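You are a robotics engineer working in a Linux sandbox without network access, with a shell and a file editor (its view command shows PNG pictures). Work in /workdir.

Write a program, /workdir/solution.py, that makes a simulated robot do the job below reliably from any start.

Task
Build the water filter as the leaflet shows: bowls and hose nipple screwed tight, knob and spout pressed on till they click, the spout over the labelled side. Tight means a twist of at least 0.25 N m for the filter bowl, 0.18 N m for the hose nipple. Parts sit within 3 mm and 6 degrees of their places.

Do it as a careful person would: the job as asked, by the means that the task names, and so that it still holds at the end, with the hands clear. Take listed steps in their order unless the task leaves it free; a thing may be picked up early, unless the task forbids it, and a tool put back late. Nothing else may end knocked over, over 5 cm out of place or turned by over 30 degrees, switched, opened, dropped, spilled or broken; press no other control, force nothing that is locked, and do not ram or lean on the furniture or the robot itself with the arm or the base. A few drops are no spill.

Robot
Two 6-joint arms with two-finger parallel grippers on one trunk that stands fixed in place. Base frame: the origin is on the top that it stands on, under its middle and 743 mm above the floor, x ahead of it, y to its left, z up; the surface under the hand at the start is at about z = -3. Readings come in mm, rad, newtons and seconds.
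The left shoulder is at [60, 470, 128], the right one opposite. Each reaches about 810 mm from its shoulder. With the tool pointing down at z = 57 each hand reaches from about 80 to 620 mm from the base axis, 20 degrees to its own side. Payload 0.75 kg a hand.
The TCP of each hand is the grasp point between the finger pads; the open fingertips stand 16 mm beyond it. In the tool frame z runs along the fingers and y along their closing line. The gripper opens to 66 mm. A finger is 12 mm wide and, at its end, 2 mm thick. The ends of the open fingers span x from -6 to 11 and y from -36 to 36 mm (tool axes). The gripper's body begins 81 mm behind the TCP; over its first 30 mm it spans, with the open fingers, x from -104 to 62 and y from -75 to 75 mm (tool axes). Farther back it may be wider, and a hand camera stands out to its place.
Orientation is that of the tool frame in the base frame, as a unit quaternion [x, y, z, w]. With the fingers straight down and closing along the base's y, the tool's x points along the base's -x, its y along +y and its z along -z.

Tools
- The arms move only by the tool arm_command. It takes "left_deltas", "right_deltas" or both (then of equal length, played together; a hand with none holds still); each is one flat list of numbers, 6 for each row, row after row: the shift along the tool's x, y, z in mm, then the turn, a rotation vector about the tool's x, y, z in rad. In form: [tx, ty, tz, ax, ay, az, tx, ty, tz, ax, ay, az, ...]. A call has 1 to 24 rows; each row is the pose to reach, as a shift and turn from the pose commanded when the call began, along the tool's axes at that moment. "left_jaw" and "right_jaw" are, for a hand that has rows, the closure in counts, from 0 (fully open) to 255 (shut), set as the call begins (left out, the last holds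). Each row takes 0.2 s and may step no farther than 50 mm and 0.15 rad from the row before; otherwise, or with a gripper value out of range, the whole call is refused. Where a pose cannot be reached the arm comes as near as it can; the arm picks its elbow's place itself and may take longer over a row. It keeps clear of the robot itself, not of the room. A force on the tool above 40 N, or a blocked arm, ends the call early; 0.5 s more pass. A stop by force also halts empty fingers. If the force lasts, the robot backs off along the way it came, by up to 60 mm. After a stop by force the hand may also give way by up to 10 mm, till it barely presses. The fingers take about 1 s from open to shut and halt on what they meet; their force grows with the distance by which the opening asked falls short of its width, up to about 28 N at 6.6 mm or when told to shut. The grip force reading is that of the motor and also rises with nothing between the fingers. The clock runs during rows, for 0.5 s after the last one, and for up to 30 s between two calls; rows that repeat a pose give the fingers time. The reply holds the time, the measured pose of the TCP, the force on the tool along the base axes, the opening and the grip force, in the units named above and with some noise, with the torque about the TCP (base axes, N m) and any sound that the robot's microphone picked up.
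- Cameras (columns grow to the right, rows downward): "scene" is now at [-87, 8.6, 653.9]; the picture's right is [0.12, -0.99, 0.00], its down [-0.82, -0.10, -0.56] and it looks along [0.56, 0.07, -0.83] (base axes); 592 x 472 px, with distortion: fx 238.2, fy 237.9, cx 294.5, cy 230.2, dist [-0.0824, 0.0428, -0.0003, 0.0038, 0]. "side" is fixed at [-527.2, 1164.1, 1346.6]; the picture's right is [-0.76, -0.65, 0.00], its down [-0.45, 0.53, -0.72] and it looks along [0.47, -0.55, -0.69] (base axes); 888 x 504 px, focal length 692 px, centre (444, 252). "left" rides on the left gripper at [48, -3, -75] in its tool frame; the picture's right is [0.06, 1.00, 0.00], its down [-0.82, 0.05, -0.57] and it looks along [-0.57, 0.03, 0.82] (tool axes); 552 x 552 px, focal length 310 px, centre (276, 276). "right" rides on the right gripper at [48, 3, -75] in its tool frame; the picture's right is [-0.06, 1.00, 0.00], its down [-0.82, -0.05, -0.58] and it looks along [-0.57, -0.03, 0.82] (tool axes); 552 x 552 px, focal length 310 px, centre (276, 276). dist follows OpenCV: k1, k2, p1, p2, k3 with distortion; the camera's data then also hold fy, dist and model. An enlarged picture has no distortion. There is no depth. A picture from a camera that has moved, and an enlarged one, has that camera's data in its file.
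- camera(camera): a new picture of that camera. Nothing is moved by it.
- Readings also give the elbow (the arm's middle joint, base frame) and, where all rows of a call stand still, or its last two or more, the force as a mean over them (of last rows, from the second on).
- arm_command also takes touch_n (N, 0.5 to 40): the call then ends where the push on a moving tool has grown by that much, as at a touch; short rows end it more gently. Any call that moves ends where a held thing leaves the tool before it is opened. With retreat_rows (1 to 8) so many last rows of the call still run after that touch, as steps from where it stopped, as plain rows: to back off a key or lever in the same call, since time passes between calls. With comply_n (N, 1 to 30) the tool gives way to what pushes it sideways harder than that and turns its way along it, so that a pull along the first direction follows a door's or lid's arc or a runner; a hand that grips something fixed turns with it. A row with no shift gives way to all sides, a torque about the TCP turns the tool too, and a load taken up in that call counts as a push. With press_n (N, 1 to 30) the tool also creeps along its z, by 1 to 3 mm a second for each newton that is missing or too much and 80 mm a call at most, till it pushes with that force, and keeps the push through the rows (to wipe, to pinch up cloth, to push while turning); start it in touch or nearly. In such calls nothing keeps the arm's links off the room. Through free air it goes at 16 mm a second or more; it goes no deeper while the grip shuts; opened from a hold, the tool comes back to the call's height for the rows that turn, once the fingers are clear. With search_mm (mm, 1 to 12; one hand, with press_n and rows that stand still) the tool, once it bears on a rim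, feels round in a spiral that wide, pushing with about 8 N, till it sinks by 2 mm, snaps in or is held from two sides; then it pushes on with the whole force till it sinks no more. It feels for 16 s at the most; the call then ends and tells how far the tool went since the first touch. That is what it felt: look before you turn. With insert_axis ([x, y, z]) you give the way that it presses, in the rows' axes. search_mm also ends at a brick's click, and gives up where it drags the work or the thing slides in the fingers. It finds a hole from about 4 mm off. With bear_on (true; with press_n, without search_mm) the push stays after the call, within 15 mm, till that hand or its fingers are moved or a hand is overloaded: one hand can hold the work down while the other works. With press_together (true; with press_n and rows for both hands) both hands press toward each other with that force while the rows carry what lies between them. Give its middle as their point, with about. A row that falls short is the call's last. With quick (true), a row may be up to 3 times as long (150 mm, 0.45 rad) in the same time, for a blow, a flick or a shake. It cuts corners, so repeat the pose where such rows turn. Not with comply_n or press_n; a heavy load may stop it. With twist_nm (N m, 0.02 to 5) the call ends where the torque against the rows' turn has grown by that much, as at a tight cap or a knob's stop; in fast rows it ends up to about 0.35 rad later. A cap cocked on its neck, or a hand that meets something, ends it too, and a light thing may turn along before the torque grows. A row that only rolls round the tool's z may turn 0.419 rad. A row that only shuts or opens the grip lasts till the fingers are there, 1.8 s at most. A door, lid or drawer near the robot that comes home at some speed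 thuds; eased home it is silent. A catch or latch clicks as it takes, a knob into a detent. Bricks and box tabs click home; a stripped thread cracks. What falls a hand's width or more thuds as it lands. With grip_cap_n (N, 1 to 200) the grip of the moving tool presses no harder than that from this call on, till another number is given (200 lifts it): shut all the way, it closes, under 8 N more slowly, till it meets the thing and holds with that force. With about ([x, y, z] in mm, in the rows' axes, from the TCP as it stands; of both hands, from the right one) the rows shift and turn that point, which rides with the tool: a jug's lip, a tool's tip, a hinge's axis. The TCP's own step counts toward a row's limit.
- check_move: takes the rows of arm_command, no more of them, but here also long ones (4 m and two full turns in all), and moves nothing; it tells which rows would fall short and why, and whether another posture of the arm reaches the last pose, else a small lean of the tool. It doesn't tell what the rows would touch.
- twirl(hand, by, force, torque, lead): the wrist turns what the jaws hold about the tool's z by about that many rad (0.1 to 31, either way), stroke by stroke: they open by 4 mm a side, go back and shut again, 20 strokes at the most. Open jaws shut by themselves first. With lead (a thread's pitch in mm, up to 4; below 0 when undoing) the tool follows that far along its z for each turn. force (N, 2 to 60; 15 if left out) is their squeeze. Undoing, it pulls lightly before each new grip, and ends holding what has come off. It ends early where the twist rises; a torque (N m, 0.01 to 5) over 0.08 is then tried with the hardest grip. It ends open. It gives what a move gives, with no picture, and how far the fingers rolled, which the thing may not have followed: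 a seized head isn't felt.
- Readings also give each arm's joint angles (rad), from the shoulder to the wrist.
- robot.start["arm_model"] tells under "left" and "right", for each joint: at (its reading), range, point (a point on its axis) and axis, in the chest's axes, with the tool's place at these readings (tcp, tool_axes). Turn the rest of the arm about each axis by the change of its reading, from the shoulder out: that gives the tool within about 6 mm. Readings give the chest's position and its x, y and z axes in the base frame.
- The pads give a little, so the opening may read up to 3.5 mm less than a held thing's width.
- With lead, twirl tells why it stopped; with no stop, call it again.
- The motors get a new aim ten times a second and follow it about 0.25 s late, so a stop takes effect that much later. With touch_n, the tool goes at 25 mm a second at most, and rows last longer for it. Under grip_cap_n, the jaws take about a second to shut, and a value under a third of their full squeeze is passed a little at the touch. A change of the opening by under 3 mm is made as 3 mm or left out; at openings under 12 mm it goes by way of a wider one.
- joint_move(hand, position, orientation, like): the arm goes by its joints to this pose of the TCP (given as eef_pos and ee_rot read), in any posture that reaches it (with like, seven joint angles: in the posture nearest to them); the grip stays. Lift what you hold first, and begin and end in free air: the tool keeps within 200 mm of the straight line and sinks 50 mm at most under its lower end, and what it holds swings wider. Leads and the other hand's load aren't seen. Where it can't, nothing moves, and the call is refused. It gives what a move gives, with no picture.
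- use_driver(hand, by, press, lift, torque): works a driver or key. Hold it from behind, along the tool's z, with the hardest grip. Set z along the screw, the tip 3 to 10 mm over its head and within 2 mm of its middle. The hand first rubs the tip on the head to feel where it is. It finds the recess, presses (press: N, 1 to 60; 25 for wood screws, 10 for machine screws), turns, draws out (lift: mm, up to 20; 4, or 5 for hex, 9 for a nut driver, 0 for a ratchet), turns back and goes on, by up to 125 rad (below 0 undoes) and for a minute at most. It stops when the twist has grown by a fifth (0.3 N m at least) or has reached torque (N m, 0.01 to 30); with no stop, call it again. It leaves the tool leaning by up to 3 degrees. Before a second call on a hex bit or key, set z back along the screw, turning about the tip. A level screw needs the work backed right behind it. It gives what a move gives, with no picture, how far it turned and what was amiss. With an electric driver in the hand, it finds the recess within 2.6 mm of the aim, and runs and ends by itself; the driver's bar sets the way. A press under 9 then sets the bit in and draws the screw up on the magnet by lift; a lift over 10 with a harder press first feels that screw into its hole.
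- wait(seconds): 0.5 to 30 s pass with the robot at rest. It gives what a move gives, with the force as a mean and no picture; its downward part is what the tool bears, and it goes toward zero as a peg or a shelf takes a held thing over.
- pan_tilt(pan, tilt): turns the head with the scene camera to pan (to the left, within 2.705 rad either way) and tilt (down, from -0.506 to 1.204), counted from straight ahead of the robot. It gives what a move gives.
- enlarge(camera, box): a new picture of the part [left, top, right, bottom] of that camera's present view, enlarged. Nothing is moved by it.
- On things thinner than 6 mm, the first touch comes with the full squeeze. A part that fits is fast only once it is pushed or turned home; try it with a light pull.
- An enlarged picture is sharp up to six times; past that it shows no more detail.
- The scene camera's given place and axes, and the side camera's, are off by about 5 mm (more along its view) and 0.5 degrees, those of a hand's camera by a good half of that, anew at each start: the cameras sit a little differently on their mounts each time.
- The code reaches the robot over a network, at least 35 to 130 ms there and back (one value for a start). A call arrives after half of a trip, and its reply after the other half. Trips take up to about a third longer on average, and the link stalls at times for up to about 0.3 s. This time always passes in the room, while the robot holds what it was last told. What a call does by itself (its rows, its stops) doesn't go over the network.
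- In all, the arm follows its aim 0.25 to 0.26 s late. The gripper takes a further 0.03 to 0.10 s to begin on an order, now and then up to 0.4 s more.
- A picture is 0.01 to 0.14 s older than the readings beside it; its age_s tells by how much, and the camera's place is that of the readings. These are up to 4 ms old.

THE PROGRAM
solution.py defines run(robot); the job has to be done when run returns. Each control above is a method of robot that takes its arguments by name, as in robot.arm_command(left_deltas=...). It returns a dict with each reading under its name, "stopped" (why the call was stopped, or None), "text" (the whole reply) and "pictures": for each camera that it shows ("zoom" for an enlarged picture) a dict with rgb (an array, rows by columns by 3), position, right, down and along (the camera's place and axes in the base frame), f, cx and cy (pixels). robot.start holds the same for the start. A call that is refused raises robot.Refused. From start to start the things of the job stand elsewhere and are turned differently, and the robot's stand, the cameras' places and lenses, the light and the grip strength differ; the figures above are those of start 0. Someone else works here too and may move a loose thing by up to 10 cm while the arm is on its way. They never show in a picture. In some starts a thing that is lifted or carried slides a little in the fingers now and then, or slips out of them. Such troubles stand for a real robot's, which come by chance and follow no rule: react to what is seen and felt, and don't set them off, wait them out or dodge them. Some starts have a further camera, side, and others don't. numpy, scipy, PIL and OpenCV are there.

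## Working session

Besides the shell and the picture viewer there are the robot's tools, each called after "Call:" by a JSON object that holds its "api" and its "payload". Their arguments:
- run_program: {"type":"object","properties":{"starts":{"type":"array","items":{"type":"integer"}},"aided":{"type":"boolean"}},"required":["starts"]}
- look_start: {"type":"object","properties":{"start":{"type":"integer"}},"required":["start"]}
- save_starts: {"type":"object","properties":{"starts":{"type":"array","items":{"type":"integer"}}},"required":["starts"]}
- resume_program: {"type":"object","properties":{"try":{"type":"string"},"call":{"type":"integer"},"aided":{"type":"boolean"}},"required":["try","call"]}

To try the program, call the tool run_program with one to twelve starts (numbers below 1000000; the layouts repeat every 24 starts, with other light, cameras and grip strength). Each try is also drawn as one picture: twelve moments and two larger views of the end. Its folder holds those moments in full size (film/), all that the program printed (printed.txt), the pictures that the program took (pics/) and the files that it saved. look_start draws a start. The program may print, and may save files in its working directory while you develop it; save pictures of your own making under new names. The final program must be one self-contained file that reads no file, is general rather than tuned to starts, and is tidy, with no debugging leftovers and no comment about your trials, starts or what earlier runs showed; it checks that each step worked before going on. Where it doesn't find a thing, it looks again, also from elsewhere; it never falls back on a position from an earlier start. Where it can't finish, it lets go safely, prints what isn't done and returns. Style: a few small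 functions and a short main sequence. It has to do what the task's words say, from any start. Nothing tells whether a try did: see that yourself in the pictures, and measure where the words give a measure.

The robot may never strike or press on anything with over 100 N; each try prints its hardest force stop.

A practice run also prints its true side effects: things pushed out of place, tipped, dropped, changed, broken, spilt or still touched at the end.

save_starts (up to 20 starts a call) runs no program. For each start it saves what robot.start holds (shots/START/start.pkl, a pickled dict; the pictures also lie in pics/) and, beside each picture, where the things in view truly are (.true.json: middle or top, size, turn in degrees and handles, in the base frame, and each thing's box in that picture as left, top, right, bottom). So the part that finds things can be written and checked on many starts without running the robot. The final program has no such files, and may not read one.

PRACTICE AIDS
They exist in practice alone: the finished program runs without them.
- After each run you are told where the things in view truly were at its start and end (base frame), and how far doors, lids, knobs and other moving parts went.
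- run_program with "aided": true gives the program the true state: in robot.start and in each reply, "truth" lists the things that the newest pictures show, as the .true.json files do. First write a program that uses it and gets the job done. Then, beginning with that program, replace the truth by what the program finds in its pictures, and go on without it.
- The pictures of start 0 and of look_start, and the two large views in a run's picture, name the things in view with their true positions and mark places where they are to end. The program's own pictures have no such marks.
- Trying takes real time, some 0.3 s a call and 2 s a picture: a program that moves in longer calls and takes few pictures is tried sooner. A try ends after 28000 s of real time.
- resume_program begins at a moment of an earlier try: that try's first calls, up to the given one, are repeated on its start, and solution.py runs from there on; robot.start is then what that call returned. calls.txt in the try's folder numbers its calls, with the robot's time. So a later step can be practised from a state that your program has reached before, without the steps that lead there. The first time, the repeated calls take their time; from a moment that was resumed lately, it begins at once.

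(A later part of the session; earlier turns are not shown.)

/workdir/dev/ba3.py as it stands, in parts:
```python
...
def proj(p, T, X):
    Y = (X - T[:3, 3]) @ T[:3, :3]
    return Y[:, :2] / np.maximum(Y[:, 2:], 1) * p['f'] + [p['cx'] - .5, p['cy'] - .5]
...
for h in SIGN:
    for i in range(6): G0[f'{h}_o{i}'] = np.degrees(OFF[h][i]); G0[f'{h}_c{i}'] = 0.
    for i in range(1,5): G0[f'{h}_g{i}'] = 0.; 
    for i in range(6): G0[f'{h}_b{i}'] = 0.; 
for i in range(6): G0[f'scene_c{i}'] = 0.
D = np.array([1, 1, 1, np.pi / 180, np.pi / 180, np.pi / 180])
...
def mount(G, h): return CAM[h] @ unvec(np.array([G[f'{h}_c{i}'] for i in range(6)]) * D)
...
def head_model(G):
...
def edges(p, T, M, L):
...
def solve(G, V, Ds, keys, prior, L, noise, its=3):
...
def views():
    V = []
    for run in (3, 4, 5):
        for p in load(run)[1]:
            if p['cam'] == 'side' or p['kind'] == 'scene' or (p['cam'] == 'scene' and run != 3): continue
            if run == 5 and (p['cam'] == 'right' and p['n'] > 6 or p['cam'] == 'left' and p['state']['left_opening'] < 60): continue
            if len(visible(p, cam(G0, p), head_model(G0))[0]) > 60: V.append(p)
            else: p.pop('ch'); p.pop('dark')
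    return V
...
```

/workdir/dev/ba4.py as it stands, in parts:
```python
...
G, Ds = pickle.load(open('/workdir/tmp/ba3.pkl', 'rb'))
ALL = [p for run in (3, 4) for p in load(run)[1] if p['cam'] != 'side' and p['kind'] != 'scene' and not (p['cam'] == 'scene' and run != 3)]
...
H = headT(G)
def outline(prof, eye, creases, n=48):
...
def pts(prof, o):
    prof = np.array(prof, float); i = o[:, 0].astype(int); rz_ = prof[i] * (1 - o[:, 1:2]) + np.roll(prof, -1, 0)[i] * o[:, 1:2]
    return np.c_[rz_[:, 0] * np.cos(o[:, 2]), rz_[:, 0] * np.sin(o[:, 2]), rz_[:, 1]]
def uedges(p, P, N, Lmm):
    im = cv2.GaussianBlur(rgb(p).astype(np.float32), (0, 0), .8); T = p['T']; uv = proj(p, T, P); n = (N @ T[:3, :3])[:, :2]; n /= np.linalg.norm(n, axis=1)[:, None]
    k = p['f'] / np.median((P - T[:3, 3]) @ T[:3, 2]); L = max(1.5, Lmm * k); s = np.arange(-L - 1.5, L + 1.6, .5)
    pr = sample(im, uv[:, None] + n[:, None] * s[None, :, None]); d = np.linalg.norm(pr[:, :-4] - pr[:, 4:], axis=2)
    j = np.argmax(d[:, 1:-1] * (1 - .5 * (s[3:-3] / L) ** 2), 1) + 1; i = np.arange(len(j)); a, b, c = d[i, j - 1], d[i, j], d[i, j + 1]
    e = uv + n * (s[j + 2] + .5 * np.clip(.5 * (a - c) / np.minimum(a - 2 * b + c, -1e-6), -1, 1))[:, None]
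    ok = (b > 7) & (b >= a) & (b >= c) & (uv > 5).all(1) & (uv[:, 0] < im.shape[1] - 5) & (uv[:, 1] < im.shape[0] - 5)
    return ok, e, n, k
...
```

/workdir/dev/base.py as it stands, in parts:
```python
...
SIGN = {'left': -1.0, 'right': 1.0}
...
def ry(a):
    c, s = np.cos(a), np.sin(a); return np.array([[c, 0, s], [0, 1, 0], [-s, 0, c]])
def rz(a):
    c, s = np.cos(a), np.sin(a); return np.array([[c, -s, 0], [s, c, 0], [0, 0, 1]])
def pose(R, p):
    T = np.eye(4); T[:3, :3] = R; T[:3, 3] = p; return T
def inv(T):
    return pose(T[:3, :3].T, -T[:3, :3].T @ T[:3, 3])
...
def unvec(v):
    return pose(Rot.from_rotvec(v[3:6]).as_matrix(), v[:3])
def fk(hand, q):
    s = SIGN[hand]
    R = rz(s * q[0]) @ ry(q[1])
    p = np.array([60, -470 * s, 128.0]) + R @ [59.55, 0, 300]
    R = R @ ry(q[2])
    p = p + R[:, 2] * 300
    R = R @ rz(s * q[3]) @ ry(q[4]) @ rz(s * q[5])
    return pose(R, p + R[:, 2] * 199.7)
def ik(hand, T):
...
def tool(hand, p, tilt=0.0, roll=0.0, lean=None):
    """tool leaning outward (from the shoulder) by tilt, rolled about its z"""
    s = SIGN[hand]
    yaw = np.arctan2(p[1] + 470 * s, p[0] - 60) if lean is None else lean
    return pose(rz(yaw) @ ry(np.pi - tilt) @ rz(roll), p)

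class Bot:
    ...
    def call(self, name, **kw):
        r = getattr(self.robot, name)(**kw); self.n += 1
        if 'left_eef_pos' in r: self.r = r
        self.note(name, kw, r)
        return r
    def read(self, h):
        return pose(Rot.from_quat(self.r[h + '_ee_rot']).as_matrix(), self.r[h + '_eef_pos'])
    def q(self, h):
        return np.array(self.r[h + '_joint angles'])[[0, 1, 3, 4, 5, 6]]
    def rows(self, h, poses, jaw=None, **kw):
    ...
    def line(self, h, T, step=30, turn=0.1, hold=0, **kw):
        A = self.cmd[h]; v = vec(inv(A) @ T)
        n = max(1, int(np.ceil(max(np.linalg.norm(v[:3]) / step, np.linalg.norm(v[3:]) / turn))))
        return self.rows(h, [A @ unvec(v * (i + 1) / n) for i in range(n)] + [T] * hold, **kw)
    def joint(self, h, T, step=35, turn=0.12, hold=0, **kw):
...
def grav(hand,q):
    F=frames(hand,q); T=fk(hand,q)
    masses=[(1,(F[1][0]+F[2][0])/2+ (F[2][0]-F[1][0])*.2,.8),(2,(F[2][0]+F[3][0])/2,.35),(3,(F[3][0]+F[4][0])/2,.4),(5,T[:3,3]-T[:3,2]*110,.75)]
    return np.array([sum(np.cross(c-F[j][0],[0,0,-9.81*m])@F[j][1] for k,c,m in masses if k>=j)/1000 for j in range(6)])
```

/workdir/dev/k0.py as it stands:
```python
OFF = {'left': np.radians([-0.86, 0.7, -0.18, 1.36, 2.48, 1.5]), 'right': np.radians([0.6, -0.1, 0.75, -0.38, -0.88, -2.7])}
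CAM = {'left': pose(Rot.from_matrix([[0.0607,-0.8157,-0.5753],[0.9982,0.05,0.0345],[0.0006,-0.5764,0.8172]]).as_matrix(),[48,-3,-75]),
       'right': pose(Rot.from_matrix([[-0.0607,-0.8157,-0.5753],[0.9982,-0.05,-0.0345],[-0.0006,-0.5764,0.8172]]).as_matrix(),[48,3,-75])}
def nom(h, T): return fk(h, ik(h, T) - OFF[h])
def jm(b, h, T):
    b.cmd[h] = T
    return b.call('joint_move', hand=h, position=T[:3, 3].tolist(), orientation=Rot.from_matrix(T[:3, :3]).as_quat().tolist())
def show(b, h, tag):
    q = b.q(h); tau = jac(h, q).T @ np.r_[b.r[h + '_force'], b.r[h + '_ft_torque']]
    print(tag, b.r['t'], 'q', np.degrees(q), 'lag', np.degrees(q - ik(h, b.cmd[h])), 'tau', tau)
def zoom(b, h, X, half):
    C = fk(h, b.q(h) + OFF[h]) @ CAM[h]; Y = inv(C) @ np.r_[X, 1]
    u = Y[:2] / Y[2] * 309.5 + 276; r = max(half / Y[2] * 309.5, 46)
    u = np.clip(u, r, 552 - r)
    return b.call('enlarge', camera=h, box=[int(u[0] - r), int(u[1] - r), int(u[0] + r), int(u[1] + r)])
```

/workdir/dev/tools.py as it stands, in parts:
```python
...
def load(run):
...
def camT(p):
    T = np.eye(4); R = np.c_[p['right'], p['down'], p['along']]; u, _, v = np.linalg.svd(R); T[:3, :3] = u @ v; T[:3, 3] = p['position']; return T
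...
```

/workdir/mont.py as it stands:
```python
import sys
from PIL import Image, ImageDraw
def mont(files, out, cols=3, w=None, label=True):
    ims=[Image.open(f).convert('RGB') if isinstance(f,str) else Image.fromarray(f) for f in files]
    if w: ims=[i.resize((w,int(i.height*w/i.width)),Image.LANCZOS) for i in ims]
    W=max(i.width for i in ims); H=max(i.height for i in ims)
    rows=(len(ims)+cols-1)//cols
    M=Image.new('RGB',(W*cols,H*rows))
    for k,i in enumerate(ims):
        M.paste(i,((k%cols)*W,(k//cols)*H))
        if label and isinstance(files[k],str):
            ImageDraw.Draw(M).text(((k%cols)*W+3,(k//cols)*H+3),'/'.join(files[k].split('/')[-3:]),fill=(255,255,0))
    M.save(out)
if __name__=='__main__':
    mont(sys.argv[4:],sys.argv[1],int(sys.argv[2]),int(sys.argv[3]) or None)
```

View /workdir/tmp/a.png

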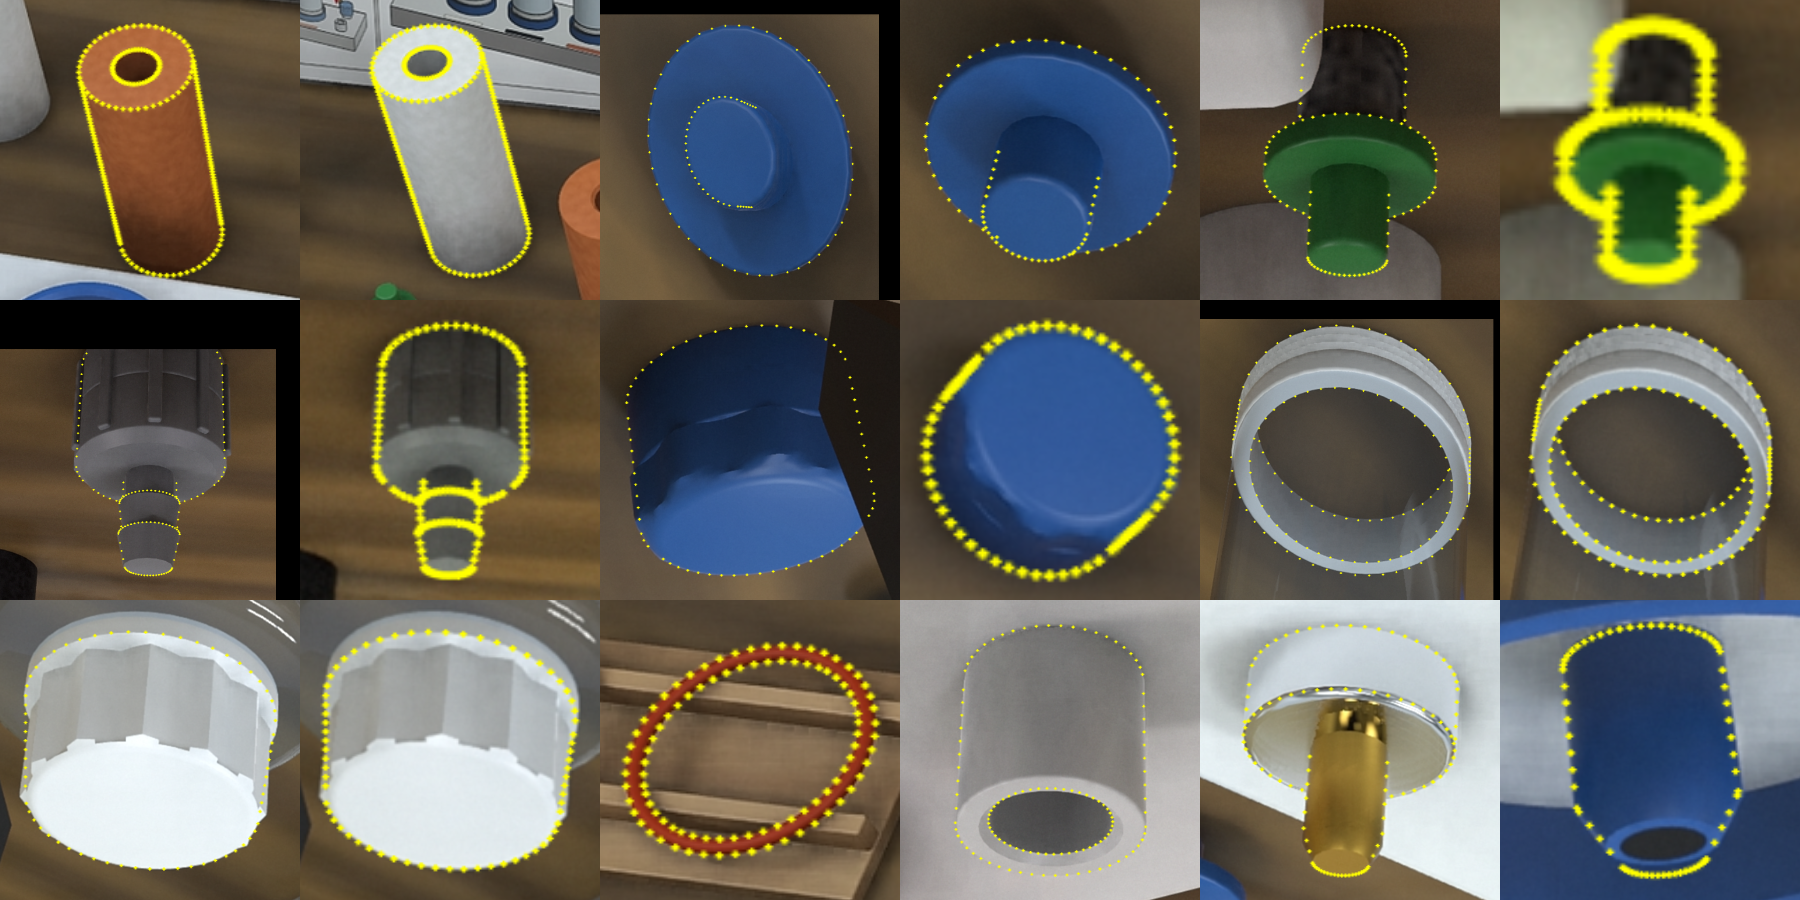

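```bash
cd /workdir/dev; cat > ba5.py <<'EOF'
from ba4 import *
import ba3
from scipy.optimize import least_squares
prof = dict(cart=[(9.2,0),(22.3,0),(22.3,106.2),(9.2,106.2)], plug=[(0,0),(6.6,0),(7.6,2),(7.6,10.7),(15.9,10.7),(15.9,13.6),(6.5,13.6),(6.5,26.6),(0,26.6)],
  sieve=[(0,0),(6.5,0),(6.5,14.8),(10.4,14.8),(10.4,17.9),(4.7,17.9),(4.7,28.3),(0,28.3)], knob=[(0,0),(15.9,0),(15.9,21),(14.5,22.7),(0,22.7)], collar=[(27.8,0),(32.7,0),(32.7,18.4),(27.8,18.4)],
  nipple=[(0,0),(15.8,0),(15.8,24.9),(14,26.6),(5.2,26.6),(5.2,47.2),(0,47.2)])
things=[('cart',(412,197,-3),(407.1,198.8,-5.2)),('cart',(477,290,-3),(471.7,293,-6.1)),('cart',(475,401,-3),(468.6,404.2,-6)),('plug',(95,-93,-3),(92.3,-93.8,-5.1)),('plug',(423,-52,-3),(419.3,-50.4,-5.3)),('plug',(290,-177,-3),(287.8,-176.1,-5.3)),
 ('sieve',(418,310,-3),(412.4,311.5,-6)),('nipple',(345,463,-3),(338.3,465.2,-6.2)),('knob',(119,-180,-3),(116.9,-180.9,-4.4)),('collar',(416,57,-3),(412.3,59.1,-4.6)),('collar',(425,-155,-3),(421.9,-153.7,-4.4))]
E=[]
for j,(nm,tr,c) in enumerate(things):
    c=np.array(c)
    for i,p in enumerate(ALL):
        Y=inv(p['T'])@np.r_[c+[0,0,10],1]
        if Y[2]<30 or p['f']/Y[2]<.8: continue
        u=Y[:2]/Y[2]*p['f']+[p['cx'],p['cy']]
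        if (u<0).any() or (u>560).any(): continue
        o=outline(prof[nm],p['T'][:3,3]-c,()); P=pts(prof[nm],o); ok,e,n,k=uedges(p,P+c,o[:,3:6],1.5)
        if ok.mean()>.6: E.append((j,i,P[ok],e[ok],n[ok],k))
M=head_model(G); Hl=(M[0]-H[:3,3])@H[:3,:3]
for i,p in enumerate(ALL):
    idx,e,n=edges(p,p['T'],M,2*(p['f']/309.5)**.7 if p['cam']!='scene' else 2); p.pop('ch'); p.pop('dark')
    if len(idx)>50: E.append((-1,i,Hl[idx][::2],e[::2],n[::2],p['f']/np.median((M[0][idx]-p['T'][:3,3])@p['T'][:3,2])))
print(len(E))
def fk2(hand,q,L):
    s=SIGN[hand]; R=rz(s*q[0])@ry(q[1]); p=np.array([60,-470*s,128.])+R@[59.55,0,300+L[0]]; R=R@ry(q[2]); p=p+R[:,2]*(300+L[1]); R=R@rz(s*q[3])@ry(q[4])@rz(s*q[5]); return pose(R,p+R[:,2]*199.7)
def res(X):
    Hh=pose(rz(np.radians(X['head'][3])),X['head'][:3]); Ts={}
    out=[]
    for j,i,P,e,n,k in E:
        p=ALL[i]; h=p['cam']
        if i not in Ts:
            if h=='scene': Ts[i]=camT(p)@unvec(X['scene']*D)
            else:
                S=pose(np.eye(3),[60,-470*SIGN[h],128]); Ts[i]=S@unvec(X[h+'base']*D)@inv(S)@fk2(h,p['q']+np.radians(X[h+'off']+X[h+'flex']*p['g']),X[h+'link'])@CAM[h]@unvec(X[h+'cam']*D)
        W=(P*X['head'][4])@Hh[:3,:3].T+Hh[:3,3] if j<0 else P+X['things'][3*j:3*j+3]
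        out.append(((proj(p,Ts[i],W)-e)*n).sum(1)/max(1,k**.5))
    return np.concatenate(out)
X0={'head':np.r_[G['hx'],G['hy'],G['hz'],G['hyaw'],1],'scene':np.array([G[f'scene_c{i}'] for i in range(6)]),'things':np.array([t[2] for t in things],float).ravel()}
for h in SIGN: X0.update({h+'off':np.array([G[f'{h}_o{i}'] for i in range(6)]),h+'cam':np.array([G[f'{h}_c{i}'] for i in range(6)]),h+'base':np.zeros(6),h+'link':np.zeros(2),h+'flex':np.zeros(6)})
tr=np.array([t[1] for t in things],float).ravel()
for extra,usetruth in (([],0),([],1),(['flex'],1),(['base'],1),(['link'],1),(['base','link','flex'],1)):
    keys=['head','scene','things']+[h+k for h in SIGN for k in ['off','cam']+extra]
    def unpack(x):
        X=dict(X0);k=0
        for key in keys: X[key]=x[k:k+len(X0[key])];k+=len(X0[key])
        return X
    def f(x):
        X=unpack(x); return np.r_[res(X)*.4,(X['things']-tr)/(.4 if usetruth else 100)*.5,x*1e-5,np.r_[X['leftflex'],X['rightflex']]*.3]
    x=np.concatenate([X0[k] for k in keys])
    for it in range(7):
        r=f(x); J=np.array([(f(x+np.eye(len(x))[k]*1e-3)-r)/1e-3 for k in range(len(x))]).T; w=1/(1+(r/.2)**2); w[len(res(X0)):]=1
        x=x-np.linalg.solve(J.T@(J*w[:,None])+1e-4*np.eye(len(x)),J.T@(r*w))
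    X=unpack(x); r=res(X)
    print(extra,usetruth,'cost %.1f'%np.log1p((r/.5)**2).sum(),'things mean',(X['things']-tr).reshape(-1,3).mean(0),'sd',(X['things']-tr).reshape(-1,3).std(0))
    print('   ',{k:np.round(X[k],3 if k=='head' else 2).tolist() for k in keys if k!='things'})
EOF
time python3 ba5.py
```

```text
112
[] 0 cost 4441.5 things mean [-4.51  1.68 -2.12] sd [1.77 1.29 0.59]
    {'head': [294.02, 104.733, 34.469, -3.256, 0.999], 'scene': [6.43, 4.39, 2.23, 0.15, -0.46, -0.41], 'leftoff': [-0.9, 0.39, 0.02, 1.33, 2.37, 1.44], 'leftcam': [-1.09, -0.14, -0.98, 0.0, 0.08, -0.04], 'rightoff': [0.71, 0.07, 0.37, -0.59, -0.74, -3.5], 'rightcam': [2.01, -0.8, -5.22, -0.39, -0.65, 0.46]}
[] 1 cost 7074.0 things mean [-0.96  0.71 -0.31] sd [0.37 1.08 0.45]
    {'head': [296.833, 103.357, 36.647, -3.467, 0.998], 'scene': [8.02, 4.17, 2.62, 0.38, -0.45, -0.1], 'leftoff': [-0.98, 0.68, -0.46, 1.19, 2.4, 0.4], 'leftcam': [-1.23, 1.43, -1.77, 0.12, 0.48, -0.77], 'rightoff': [0.41, -0.02, 0.23, -0.59, -0.58, -3.61], 'rightcam': [1.92, -0.57, -5.34, -0.39, -0.67, 0.54]}
['flex'] 1 cost 6488.0 things mean [-0.91  0.37 -0.14] sd [0.37 1.18 0.58]
    {'head': [296.788, 102.902, 37.011, -3.455, 0.999], 'scene': [8.28, 4.31, 2.41, 0.39, -0.44, -0.12], 'leftoff': [-1.0, 1.29, -0.78, 1.27, 2.5, 0.24], 'leftcam': [-1.5, 2.03, -3.48, 0.02, 0.57, -0.88], 'leftflex': [0.0, -0.05, 0.03, -1.02, -0.64, 0.0], 'rightoff': [0.39, -0.16, 0.45, -0.6, -0.57, -3.73], 'rightcam': [2.09, -0.23, -5.7, -0.38, -0.72, 0.62], 'rightflex': [0.0, 0.01, -0.04, 0.24, -0.13, 0.0]}
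['base'] 1 cost 4256.6 things mean [-0.  0. -0.] sd [0.26 0.45 0.28]
    {'head': [298.606, 103.603, 36.247, -3.763, 1.0], 'scene': [5.2, 1.71, 2.69, 0.28, -0.21, -0.0], 'leftoff': [-21.04, 0.5, 0.04, 1.36, 2.33, 0.45], 'leftcam': [-2.05, 0.07, -0.91, 0.05, 0.65, -0.87], 'leftbase': [7.66, 1.31, 1.1, -0.01, -0.33, -20.68], 'rightoff': [0.44, -0.12, 0.37, -0.58, -0.75, -3.85], 'rightcam': [2.4, -0.64, -5.15, -0.35, -0.85, 0.75], 'rightbase': [-0.28, 0.39, 1.05, -0.13, -0.02, -0.2]}
['link'] 1 cost 6683.1 things mean [-0.96  0.45 -0.35] sd [0.45 1.11 0.64]
    {'head': [296.756, 102.84, 36.716, -3.465, 0.999], 'scene': [9.3, 4.94, 3.05, 0.43, -0.52, -0.11], 'leftoff': [-0.97, 0.58, -0.44, 1.24, 2.51, -3.23], 'leftcam': [-4.5, 1.6, -1.6, 0.12, 2.61, -3.74], 'leftlink': [-0.14, 1.0], 'rightoff': [0.39, -0.11, 0.29, -0.59, -0.64, -4.09], 'rightcam': [2.28, -0.01, -5.49, -0.34, -0.92, 0.92], 'rightlink': [-1.04, -0.38]}
['base', 'link', 'flex'] 1 cost 4162.8 things mean [-0.  0. -0.] sd [0.25 0.34 0.29]
    {'head': [298.627, 103.65, 36.304, -3.758, 1.0], 'scene': [4.84, 1.56, 3.0, 0.27, -0.19, -0.01], 'leftoff': [-19.05, 0.11, 0.18, 1.35, 2.36, -1.41], 'leftcam': [-3.54, 0.52, -1.27, 0.05, 1.7, -2.39], 'leftbase': [7.93, 0.8, 0.49, 0.09, -0.24, -18.68], 'leftlink': [-0.5, 0.23], 'leftflex': [0.0, 0.02, -0.0, 0.08, -0.08, 0.0], 'rightoff': [0.46, -0.14, 0.45, -0.59, -0.69, -3.81], 'rightcam': [2.33, -0.48, -5.28, -0.35, -0.81, 0.71], 'rightbase': [-0.23, 0.63, 0.98, -0.14, -0.0, -0.22], 'rightlink': [-0.22, 0.04], 'rightflex': [0.0, -0.0, -0.03, 0.11, -0.0, 0.0]}
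real	0m23.454s
user	0m27.458s
sys	0m0.512s
```

```bash
cd /workdir/dev; cat > ba6.py <<'EOF'
src=open('ba5.py').read(); exec(src[:src.index('for extra,usetruth')])
R5=load(5)[1]
FE=[(0,1),(1,2),(2,3),(3,0),(0,4),(1,5),(2,6),(3,7)]
def wedge(g,w,side):
    zt,xa,xb,sa,sb,y0,t0,ki,ko=g; V=[]
    for d in (0,35):
        V+=[(xa+sa*d,w/2+y0+ki*d,zt-d),(xa+sa*d,w/2+y0+t0+ko*d,zt-d),(xb-sb*d,w/2+y0+t0+ko*d,zt-d),(xb-sb*d,w/2+y0+ki*d,zt-d)]
    return np.array(V)*[1,side,1]
def fing(g,w,eye):
    out=[]
    for side in (1,-1):
        V=wedge(g,w,side); c=V.mean(0)
        for a,b in FE:
            N=np.cross(V[b]-V[a],eye-V[a]); N/=np.linalg.norm(N); d=(V-V[a])@N
            if d.min()>-1e-6: N=-N
            elif d.max()>1e-6: continue
            for t in np.linspace(0,1,int(np.linalg.norm(V[b]-V[a]))+2)[1:-1]: out.append((side,a,b,t,*N))
    return np.array(out)
def fpts(g,w,o):
    V=wedge(g,w,1); P=V[o[:,1].astype(int)]*(1-o[:,3:4])+V[o[:,2].astype(int)]*o[:,3:4]; P[:,1]*=o[:,0]; return P
X0['fing']=np.array([16,5,-5,.3,.3,-.5,1.2,.09,.42]); X0['leftbase']=np.array([7.66,1.31,1.1,0,-.33,0]); X0['leftoff']=np.array([-.36,.5,.04,1.36,2.33,1.4]); X0['leftcam']=np.array([-1.1,0,-.9,0,0,0])
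X0['rightbase']=np.array([-.28,.39,1.05,-.13,0,0]);X0['rightoff']=np.array([.24,-.12,.37,-.58,-.75,-2.8]);X0['rightcam']=np.array([1.4,-.6,-5.1,-.35,-.2,-.1]); X0['head']=np.array([298.606,103.603,36.247,-3.763,1.0]); X0['things']=tr.copy(); X0['scene']=np.array([5.2,1.71,2.69,.28,-.21,0])
def toolT(X,h,q):
    S=pose(np.eye(3),[60,-470*SIGN[h],128]); return S@unvec(X[h+'base']*D)@inv(S)@fk(h,q+np.radians(X[h+'off']))
FV=[]
for p in R5:
    s=p['state']
    if p['cam']=='right' and p['kind']=='zoom':
        FV.append((p,'cross',ik('right',camT(p)@inv(CAM['right'])),ik('left',pose(Rot.from_quat(s['left_ee_rot']).as_matrix(),s['left_eef_pos'])),s['left_opening']))
for p in R5+ALL[:50]:
    if p['cam'] in SIGN and (p['kind']!='zoom' or p['cam']=='left' and '005_' in p['file']):
        w=p['state'][p['cam']+'_opening']
        w={10:66*35/255,19:66*75/255,30:66*115/255,40:66*155/255,53:66*205/255}.get(int(w),w)
        if 12<w: FV.append((p,'own',0,0,w))
def relT(X,v):
    p,kind,qr,ql,w=v
    return CAM[p['cam']]@unvec(X[p['cam']+'cam']*D) if kind=='own' else inv(toolT(X,'left',ql))@toolT(X,'right',qr)@CAM['right']@unvec(X['rightcam']*D)
keys=['head','scene','things','fing']+[h+k for h in SIGN for k in ['off','cam','base']]
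def unpack(x):
    X=dict(X0);k=0
    for key in keys: X[key]=x[k:k+len(X0[key])];k+=len(X0[key])
    return X
x=np.concatenate([X0[k] for k in keys])
for Lmm in (4,3,2,1,.7,.5):
    X=unpack(x); EF=[]
    for v in FV:
        p=dict(v[0],T=relT(X,v)); o=fing(X['fing'],v[4],p['T'][:3,3])
        if v[1]=='own': o=o[~((o[:,1]>=0)&(o[:,2]>3)&(o[:,3]>.75))]
        ok,e,n,k=uedges(p,fpts(X['fing'],v[4],o),o[:,4:],Lmm); EF.append((v,o[ok],e[ok],n[ok],k))
    def f(x):
        X=unpack(x)
        return np.r_[res(X)*.4,np.concatenate([((proj(v[0],relT(X,v),fpts(X['fing'],v[4],o))-e)*n).sum(1)/k**.5*.3/max(1,Lmm) for v,o,e,n,k in EF])],np.r_[(X['things']-tr),X['leftbase'][5]*10,X['rightbase'][5]*10]
    for it in range(3):
        r,pr=f(x); J=np.array([(np.concatenate(f(x+np.eye(len(x))[k]*1e-3))-np.r_[r,pr])/1e-3 for k in range(len(x))]).T; w=np.r_[1/(1+(r/.2)**2),np.ones(len(pr))]
        x=x-np.linalg.solve(J.T@(J*w[:,None])+1e-3*np.eye(len(x)),J.T@(np.r_[r,pr]*w))
    X=unpack(x); print(Lmm,X['fing'],np.median(abs(r[len(res(X)):])))
print({k:np.round(X[k],3).tolist() for k in keys if k!='things'})
pickle.dump(X,open('/workdir/tmp/ba6.pkl','wb'))
I=[]
for v in [FV[i] for i in (0,2,3,7,10,30,33,37,-1)]:
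    im=rgb(v[0]); T=relT(X,v); o=fing(X['fing'],v[4],T[:3,3])
    for u in proj(v[0],T,fpts(X['fing'],v[4],o)): cv2.circle(im,tuple(np.round(u*16).astype(int)),20,(255,0,0),-1,cv2.LINE_AA,4)
    I.append(im)
mont(I,'/workdir/tmp/a.png',5,360)
EOF
time python3 ba6.py
```

```text
112
4 [16.74  8.67 -2.24  0.2   0.35  0.02  0.73  0.09  0.45] 0.04504933505583875
3 [17.19  8.74 -1.52  0.2   0.36  0.05  0.58  0.1   0.45] 0.03744641102022959
2 [17.23  8.72 -1.43  0.2   0.37  0.1   0.55  0.1   0.45] 0.041579884269201686
1 [17.08  8.68 -1.48  0.2   0.36  0.1   0.57  0.1   0.46] 0.0435241102883518
0.7 [17.06  8.65 -1.55  0.19  0.36  0.13  0.6   0.1   0.46] 0.0353351210198404
0.5 [17.06  8.61 -1.55  0.19  0.36  0.12  0.82  0.1   0.46] 0.03211607585761958
{'head': [298.548, 103.676, 36.302, -3.719, 1.0], 'scene': [4.898, 1.612, 2.863, 0.268, -0.196, -0.004], 'fing': [17.06, 8.612, -1.545, 0.195, 0.356, 0.118, 0.823, 0.098, 0.461], 'leftoff': [-0.359, 0.616, 0.012, 1.406, 2.357, 1.68], 'leftcam': [-2.072, -0.017, -0.655, 0.066, 0.099, 0.19], 'leftbase': [7.87, 1.752, 0.803, -0.166, -0.438, -0.0], 'rightoff': [0.193, 0.048, 0.327, -0.603, -0.737, -2.959], 'rightcam': [0.15, -0.561, -5.409, -0.374, -0.146, 0.053], 'rightbase': [-1.312, 1.002, 0.901, -0.055, -0.136, -0.0]}
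real	0m27.223s
user	0m28.635s
sys	0m0.655s
```

View /workdir/tmp/a.png

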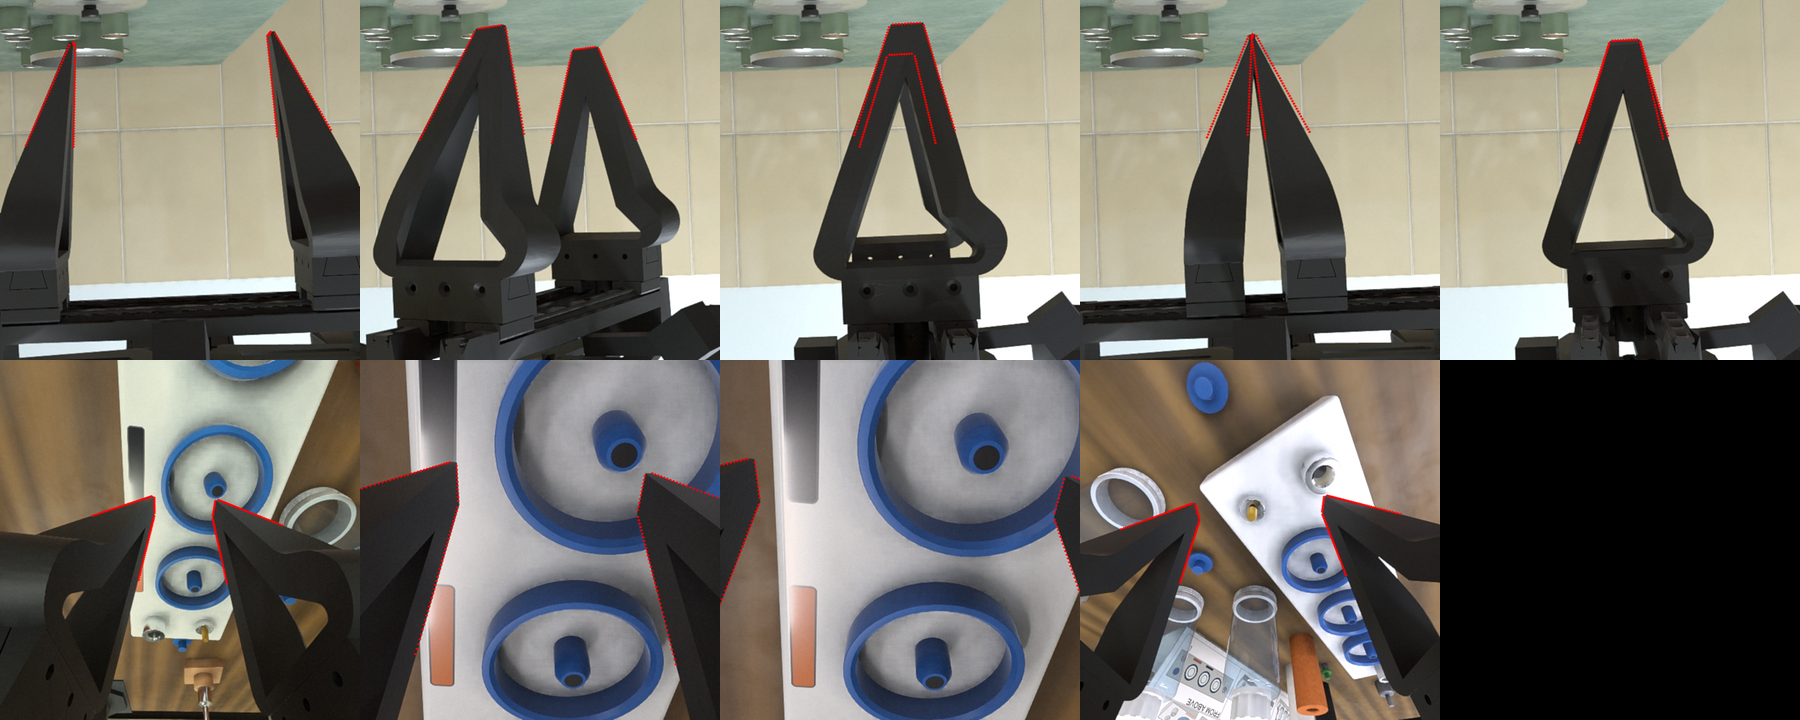

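```bash
cd /workdir
cat > dev/e4.py <<'EOF'
def main(b):
    rng = np.random.default_rng(1)
    for h in SIGN:
        s = SIGN[h]
        T = b.read(h); T[2, 3] = 330; b.line(h, T)
        T = tool(h, [250, -s * 350, 330]); jm(b, h, T)
        for k in range(4): b.rows(h, [T] * 2)
        for k in range(9):
            while True:
                T = tool(h, [rng.uniform(100, 330), -s * rng.uniform(60, 450), rng.uniform(240, 330)], rng.uniform(0, .5), rng.uniform(-1, 1))
                if ik(h, T) is not None: break
            b.joint(h, T, hold=k % 3)
            q = ik(h, T); d = rng.choice([-1, 1], 6)
            for st, n in ((1.5, 4), (.3, 1), (.3, 6), (.1, 1), (.1, 1), (0, 1)):
                b.rows(h, [fk(h, q + np.radians(d * st * (i + 1) / n)) for i in range(n)]); q = q + np.radians(d * st)
        b.joint(h, tool(h, [250, -s * 620, 330]))
EOF
cat dev/base.py dev/k0.py dev/e4.py > solution.py
```

```text
(no output)
```

Call:
{"api": "run_program", "payload": {"starts": [0,4,7]}}

```text
start 0: the program ran to its end; ended at 180 s after 140 calls; force stops 0; side effects: none; picture: runs/006_start0/film.png
truly, at the start (base frame, mm): rubber seal middle [242.0, 575.0, 16.0], turned -91.0 degrees; sediment cartridge middle [477.0, 290.0, 50.0], turned -60.0 degrees; end plug middle [95.0, -93.0, 11.0], turned -56.0 degrees; rubber seal middle [241.0, 495.0, 16.0], turned -91.0 degrees; carbon cartridge middle [475.0, 401.0, 50.0], turned -105.0 degrees; end plug middle [423.0, -52.0, 11.0], turned -90.0 degrees; rubber seal middle [239.0, 414.0, 16.0], turned -91.0 degrees; clay cartridge middle [412.0, 197.0, 50.0], turned -95.0 degrees; end plug middle [290.0, -177.0, 11.0], turned -107.0 degrees; inlet sieve middle [418.0, 310.0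, 12.0], turned -73.0 degrees; filter bowl middle [416.0, 57.0, 72.0], turned -60.0 degrees; filter bowl middle [510.0, -7.0, 72.0], turned -99.0 degrees; filter bowl middle [425.0, -155.0, 72.0], turned -55.0 degrees; hose nipple middle [345.0, 463.0, 21.0], turned -108.0 degrees; filter tap knob middle [119.0, -180.0, 9.0], turned -65.0 degrees; filter spout middle [307.0, -303.0, 107.0], turned -87.0 degrees
truly, at the end (base frame, mm): rubber seal middle [242.0, 575.0, 16.0], turned -91.0 degrees; sediment cartridge middle [477.0, 290.0, 50.0], turned -60.0 degrees; end plug middle [95.0, -93.0, 11.0], turned -56.0 degrees; rubber seal middle [241.0, 495.0, 16.0], turned -91.0 degrees; carbon cartridge middle [475.0, 401.0, 50.0], turned -105.0 degrees; end plug middle [423.0, -52.0, 11.0], turned -90.0 degrees; rubber seal middle [239.0, 414.0, 16.0], turned -91.0 degrees; clay cartridge middle [412.0, 197.0, 50.0], turned -95.0 degrees; end plug middle [290.0, -177.0, 11.0], turned -107.0 degrees; inlet sieve middle [418.0, 310.0, 12.0], turned -73.0 degrees; filter bowl middle [416.0, 57.0, 72.0], turned -60.0 degrees; filter bowl middle [510.0, -7.0, 72.0], turned -99.0 degrees; filter bowl middle [425.0, -155.0, 72.0], turned -55.0 degrees; hose nipple middle [345.0, 463.0, 21.0], turned -108.0 degrees; filter tap knob middle [119.0, -180.0, 9.0], turned -65.0 degrees; filter spout middle [307.0, -303.0, 107.0], turned -87.0 degrees

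start 4: the program ran to its end; ended at 186 s after 140 calls; force stops 0; side effects: none; picture: runs/006_start4/film.png
truly, at the start (base frame, mm): rubber seal middle [266.0, 589.0, 16.0], turned -93.0 degrees; sediment cartridge middle [481.0, 284.0, 52.0], turned -56.0 degrees; end plug middle [81.0, -110.0, 12.0], turned -65.0 degrees; rubber seal middle [262.0, 510.0, 16.0], turned -93.0 degrees; carbon cartridge middle [480.0, 373.0, 52.0], turned -67.0 degrees; end plug middle [172.0, -151.0, 12.0], turned -121.0 degrees; rubber seal middle [258.0, 432.0, 16.0], turned -93.0 degrees; clay cartridge middle [398.0, 233.0, 52.0], turned -97.0 degrees; end plug middle [401.0, -176.0, 12.0], turned -85.0 degrees; inlet sieve middle [416.0, 338.0, 13.0], turned -73.0 degrees; filter bowl middle [469.0, 46.0, 73.0], turned -117.0 degrees; filter bowl middle [445.0, -96.0, 73.0], turned -68.0 degrees; filter bowl middle [495.0, -191.0, 73.0], turned -87.0 degrees; hose nipple middle [405.0, 434.0, 22.0], turned -92.0 degrees; filter tap knob middle [245.0, -200.0, 10.0], turned -102.0 degrees; filter spout middle [322.0, -333.0, 109.0], turned -121.0 degrees
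truly, at the end (base frame, mm): rubber seal middle [266.0, 589.0, 16.0], turned -93.0 degrees; sediment cartridge middle [481.0, 284.0, 52.0], turned -56.0 degrees; end plug middle [81.0, -110.0, 12.0], turned -65.0 degrees; rubber seal middle [262.0, 510.0, 16.0], turned -93.0 degrees; carbon cartridge middle [480.0, 373.0, 52.0], turned -67.0 degrees; end plug middle [172.0, -151.0, 12.0], turned -121.0 degrees; rubber seal middle [258.0, 432.0, 16.0], turned -93.0 degrees; clay cartridge middle [398.0, 233.0, 52.0], turned -97.0 degrees; end plug middle [401.0, -176.0, 12.0], turned -85.0 degrees; inlet sieve middle [416.0, 338.0, 13.0], turned -73.0 degrees; filter bowl middle [469.0, 46.0, 73.0], turned -117.0 degrees; filter bowl middle [445.0, -96.0, 73.0], turned -68.0 degrees; filter bowl middle [495.0, -191.0, 73.0], turned -87.0 degrees; hose nipple middle [405.0, 434.0, 22.0], turned -92.0 degrees; filter tap knob middle [245.0, -200.0, 10.0], turned -102.0 degrees; filter spout middle [322.0, -333.0, 109.0], turned -121.0 degrees

start 7: the program ran to its end; ended at 184 s after 140 calls; force stops 0; side effects: none; picture: runs/006_start7/film.png
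truly, at the start (base frame, mm): rubber seal middle [269.0, 560.0, 9.0], turned -95.0 degrees; sediment cartridge middle [412.0, 349.0, 42.0], turned -121.0 degrees; end plug middle [161.0, -63.0, 4.0], turned -59.0 degrees; rubber seal middle [262.0, 486.0, 9.0], turned -95.0 degrees; carbon cartridge middle [488.0, 339.0, 42.0], turned -99.0 degrees; end plug middle [397.0, -83.0, 4.0], turned -108.0 degrees; rubber seal middle [255.0, 411.0, 9.0], turned -95.0 degrees; clay cartridge middle [423.0, 253.0, 42.0], turned -108.0 degrees; end plug middle [344.0, -166.0, 4.0], turned -92.0 degrees; inlet sieve middle [345.0, 357.0, 5.0], turned -90.0 degrees; filter bowl middle [477.0, 96.0, 62.0], turned -128.0 degrees; filter bowl middle [477.0, -33.0, 62.0], turned -104.0 degrees; filter bowl middle [457.0, -176.0, 62.0], turned -110.0 degrees; hose nipple middle [372.0, 434.0, 14.0], turned -121.0 degrees; filter tap knob middle [366.0, -219.0, 3.0], turned -84.0 degrees; filter spout middle [324.0, -317.0, 95.0], turned -60.0 degrees
truly, at the end (base frame, mm): rubber seal middle [269.0, 560.0, 9.0], turned -95.0 degrees; sediment cartridge middle [412.0, 349.0, 42.0], turned -121.0 degrees; end plug middle [161.0, -63.0, 4.0], turned -59.0 degrees; rubber seal middle [262.0, 486.0, 9.0], turned -95.0 degrees; carbon cartridge middle [488.0, 339.0, 42.0], turned -99.0 degrees; end plug middle [397.0, -83.0, 4.0], turned -108.0 degrees; rubber seal middle [255.0, 411.0, 9.0], turned -95.0 degrees; clay cartridge middle [423.0, 253.0, 42.0], turned -108.0 degrees; end plug middle [344.0, -166.0, 4.0], turned -92.0 degrees; inlet sieve middle [345.0, 357.0, 5.0], turned -90.0 degrees; filter bowl middle [477.0, 96.0, 62.0], turned -128.0 degrees; filter bowl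 middle [477.0, -33.0, 62.0], turned -104.0 degrees; filter bowl middle [457.0, -176.0, 62.0], turned -110.0 degrees; hose nipple middle [372.0, 434.0, 14.0], turned -121.0 degrees; filter tap knob middle [366.0, -219.0, 3.0], turned -84.0 degrees; filter spout middle [324.0, -317.0, 95.0], turned -60.0 degrees
```

```bash
cd /workdir; ls runs; cat > dev/lag.py <<'EOF'
from tools import *
from base import *
for d in sorted(glob.glob('/workdir/runs/*'))[-3:]:
    log,_=load(d)
    for h in SIGN:
        rec=[];prev=None;synced=False;holds=[]
        for e in log:
            if e['name']=='joint_move' and e['kw']['hand']==h: synced=True
            if not synced or not (h+'_deltas' in e['kw'] or e['name']=='joint_move'): continue
            r=e['r']; q=ik(h,pose(Rot.from_quat(r[h+'_ee_rot']).as_matrix(),r[h+'_eef_pos'])); c=ik(h,e['cmd'][h])
            if prev is not None:
                rec.append((np.degrees(q-c),np.degrees(c-prev[1]),np.degrees(q-prev[0]),grav(h,q),len(e['kw'][h+'_deltas'])//6))
            prev=(q,c)
        L,dc,dq,g,n=map(np.array,zip(*rec)); print(d[-10:],h)
        for j in range(6):
            m=(abs(dc[:,j])>1.4); s=np.sign(dc[:,j]); A=np.c_[np.ones(len(s)),g[:,j],-s,-s*abs(g[:,j])] if j in(1,2) else np.c_[np.ones(len(s)),g[:,j],-s]
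            x=np.linalg.lstsq(A[m],L[m,j],rcond=None)[0]; res=L[:,j]-A@x
            out=[]
            for lo,hi,nn in ((2,999,None),(1.4,1.6,4),(.29,.31,1),(.29,.31,6),(.09,.11,1)):
                k=(abs(dc[:,j])>lo)&(abs(dc[:,j])<hi)&((n==nn) if nn else True); out.append('%5.2f/%.2f'%((res*s)[k].mean(),(res*s)[k].std()))
            k=abs(dc[:,j])<1e-3
            print('  ',j,x,out,'hold move sd %.2f'%dq[k,j].std())
EOF
cd dev; python3 lag.py
```

```text
001_start0
003_start0
004_start0
005_start0
006_start0
006_start4
006_start7Traceback (most recent call last):
  File "/workdir/dev/lag.py", line 12, in <module>
    rec.append((np.degrees(q-c),np.degrees(c-prev[1]),np.degrees(q-prev[0]),grav(h,q),len(e['kw'][h+'_deltas'])//6))
                                                                                          ~~~~~~~^^^^^^^^^^^^^
KeyError: 'left_deltas'
```

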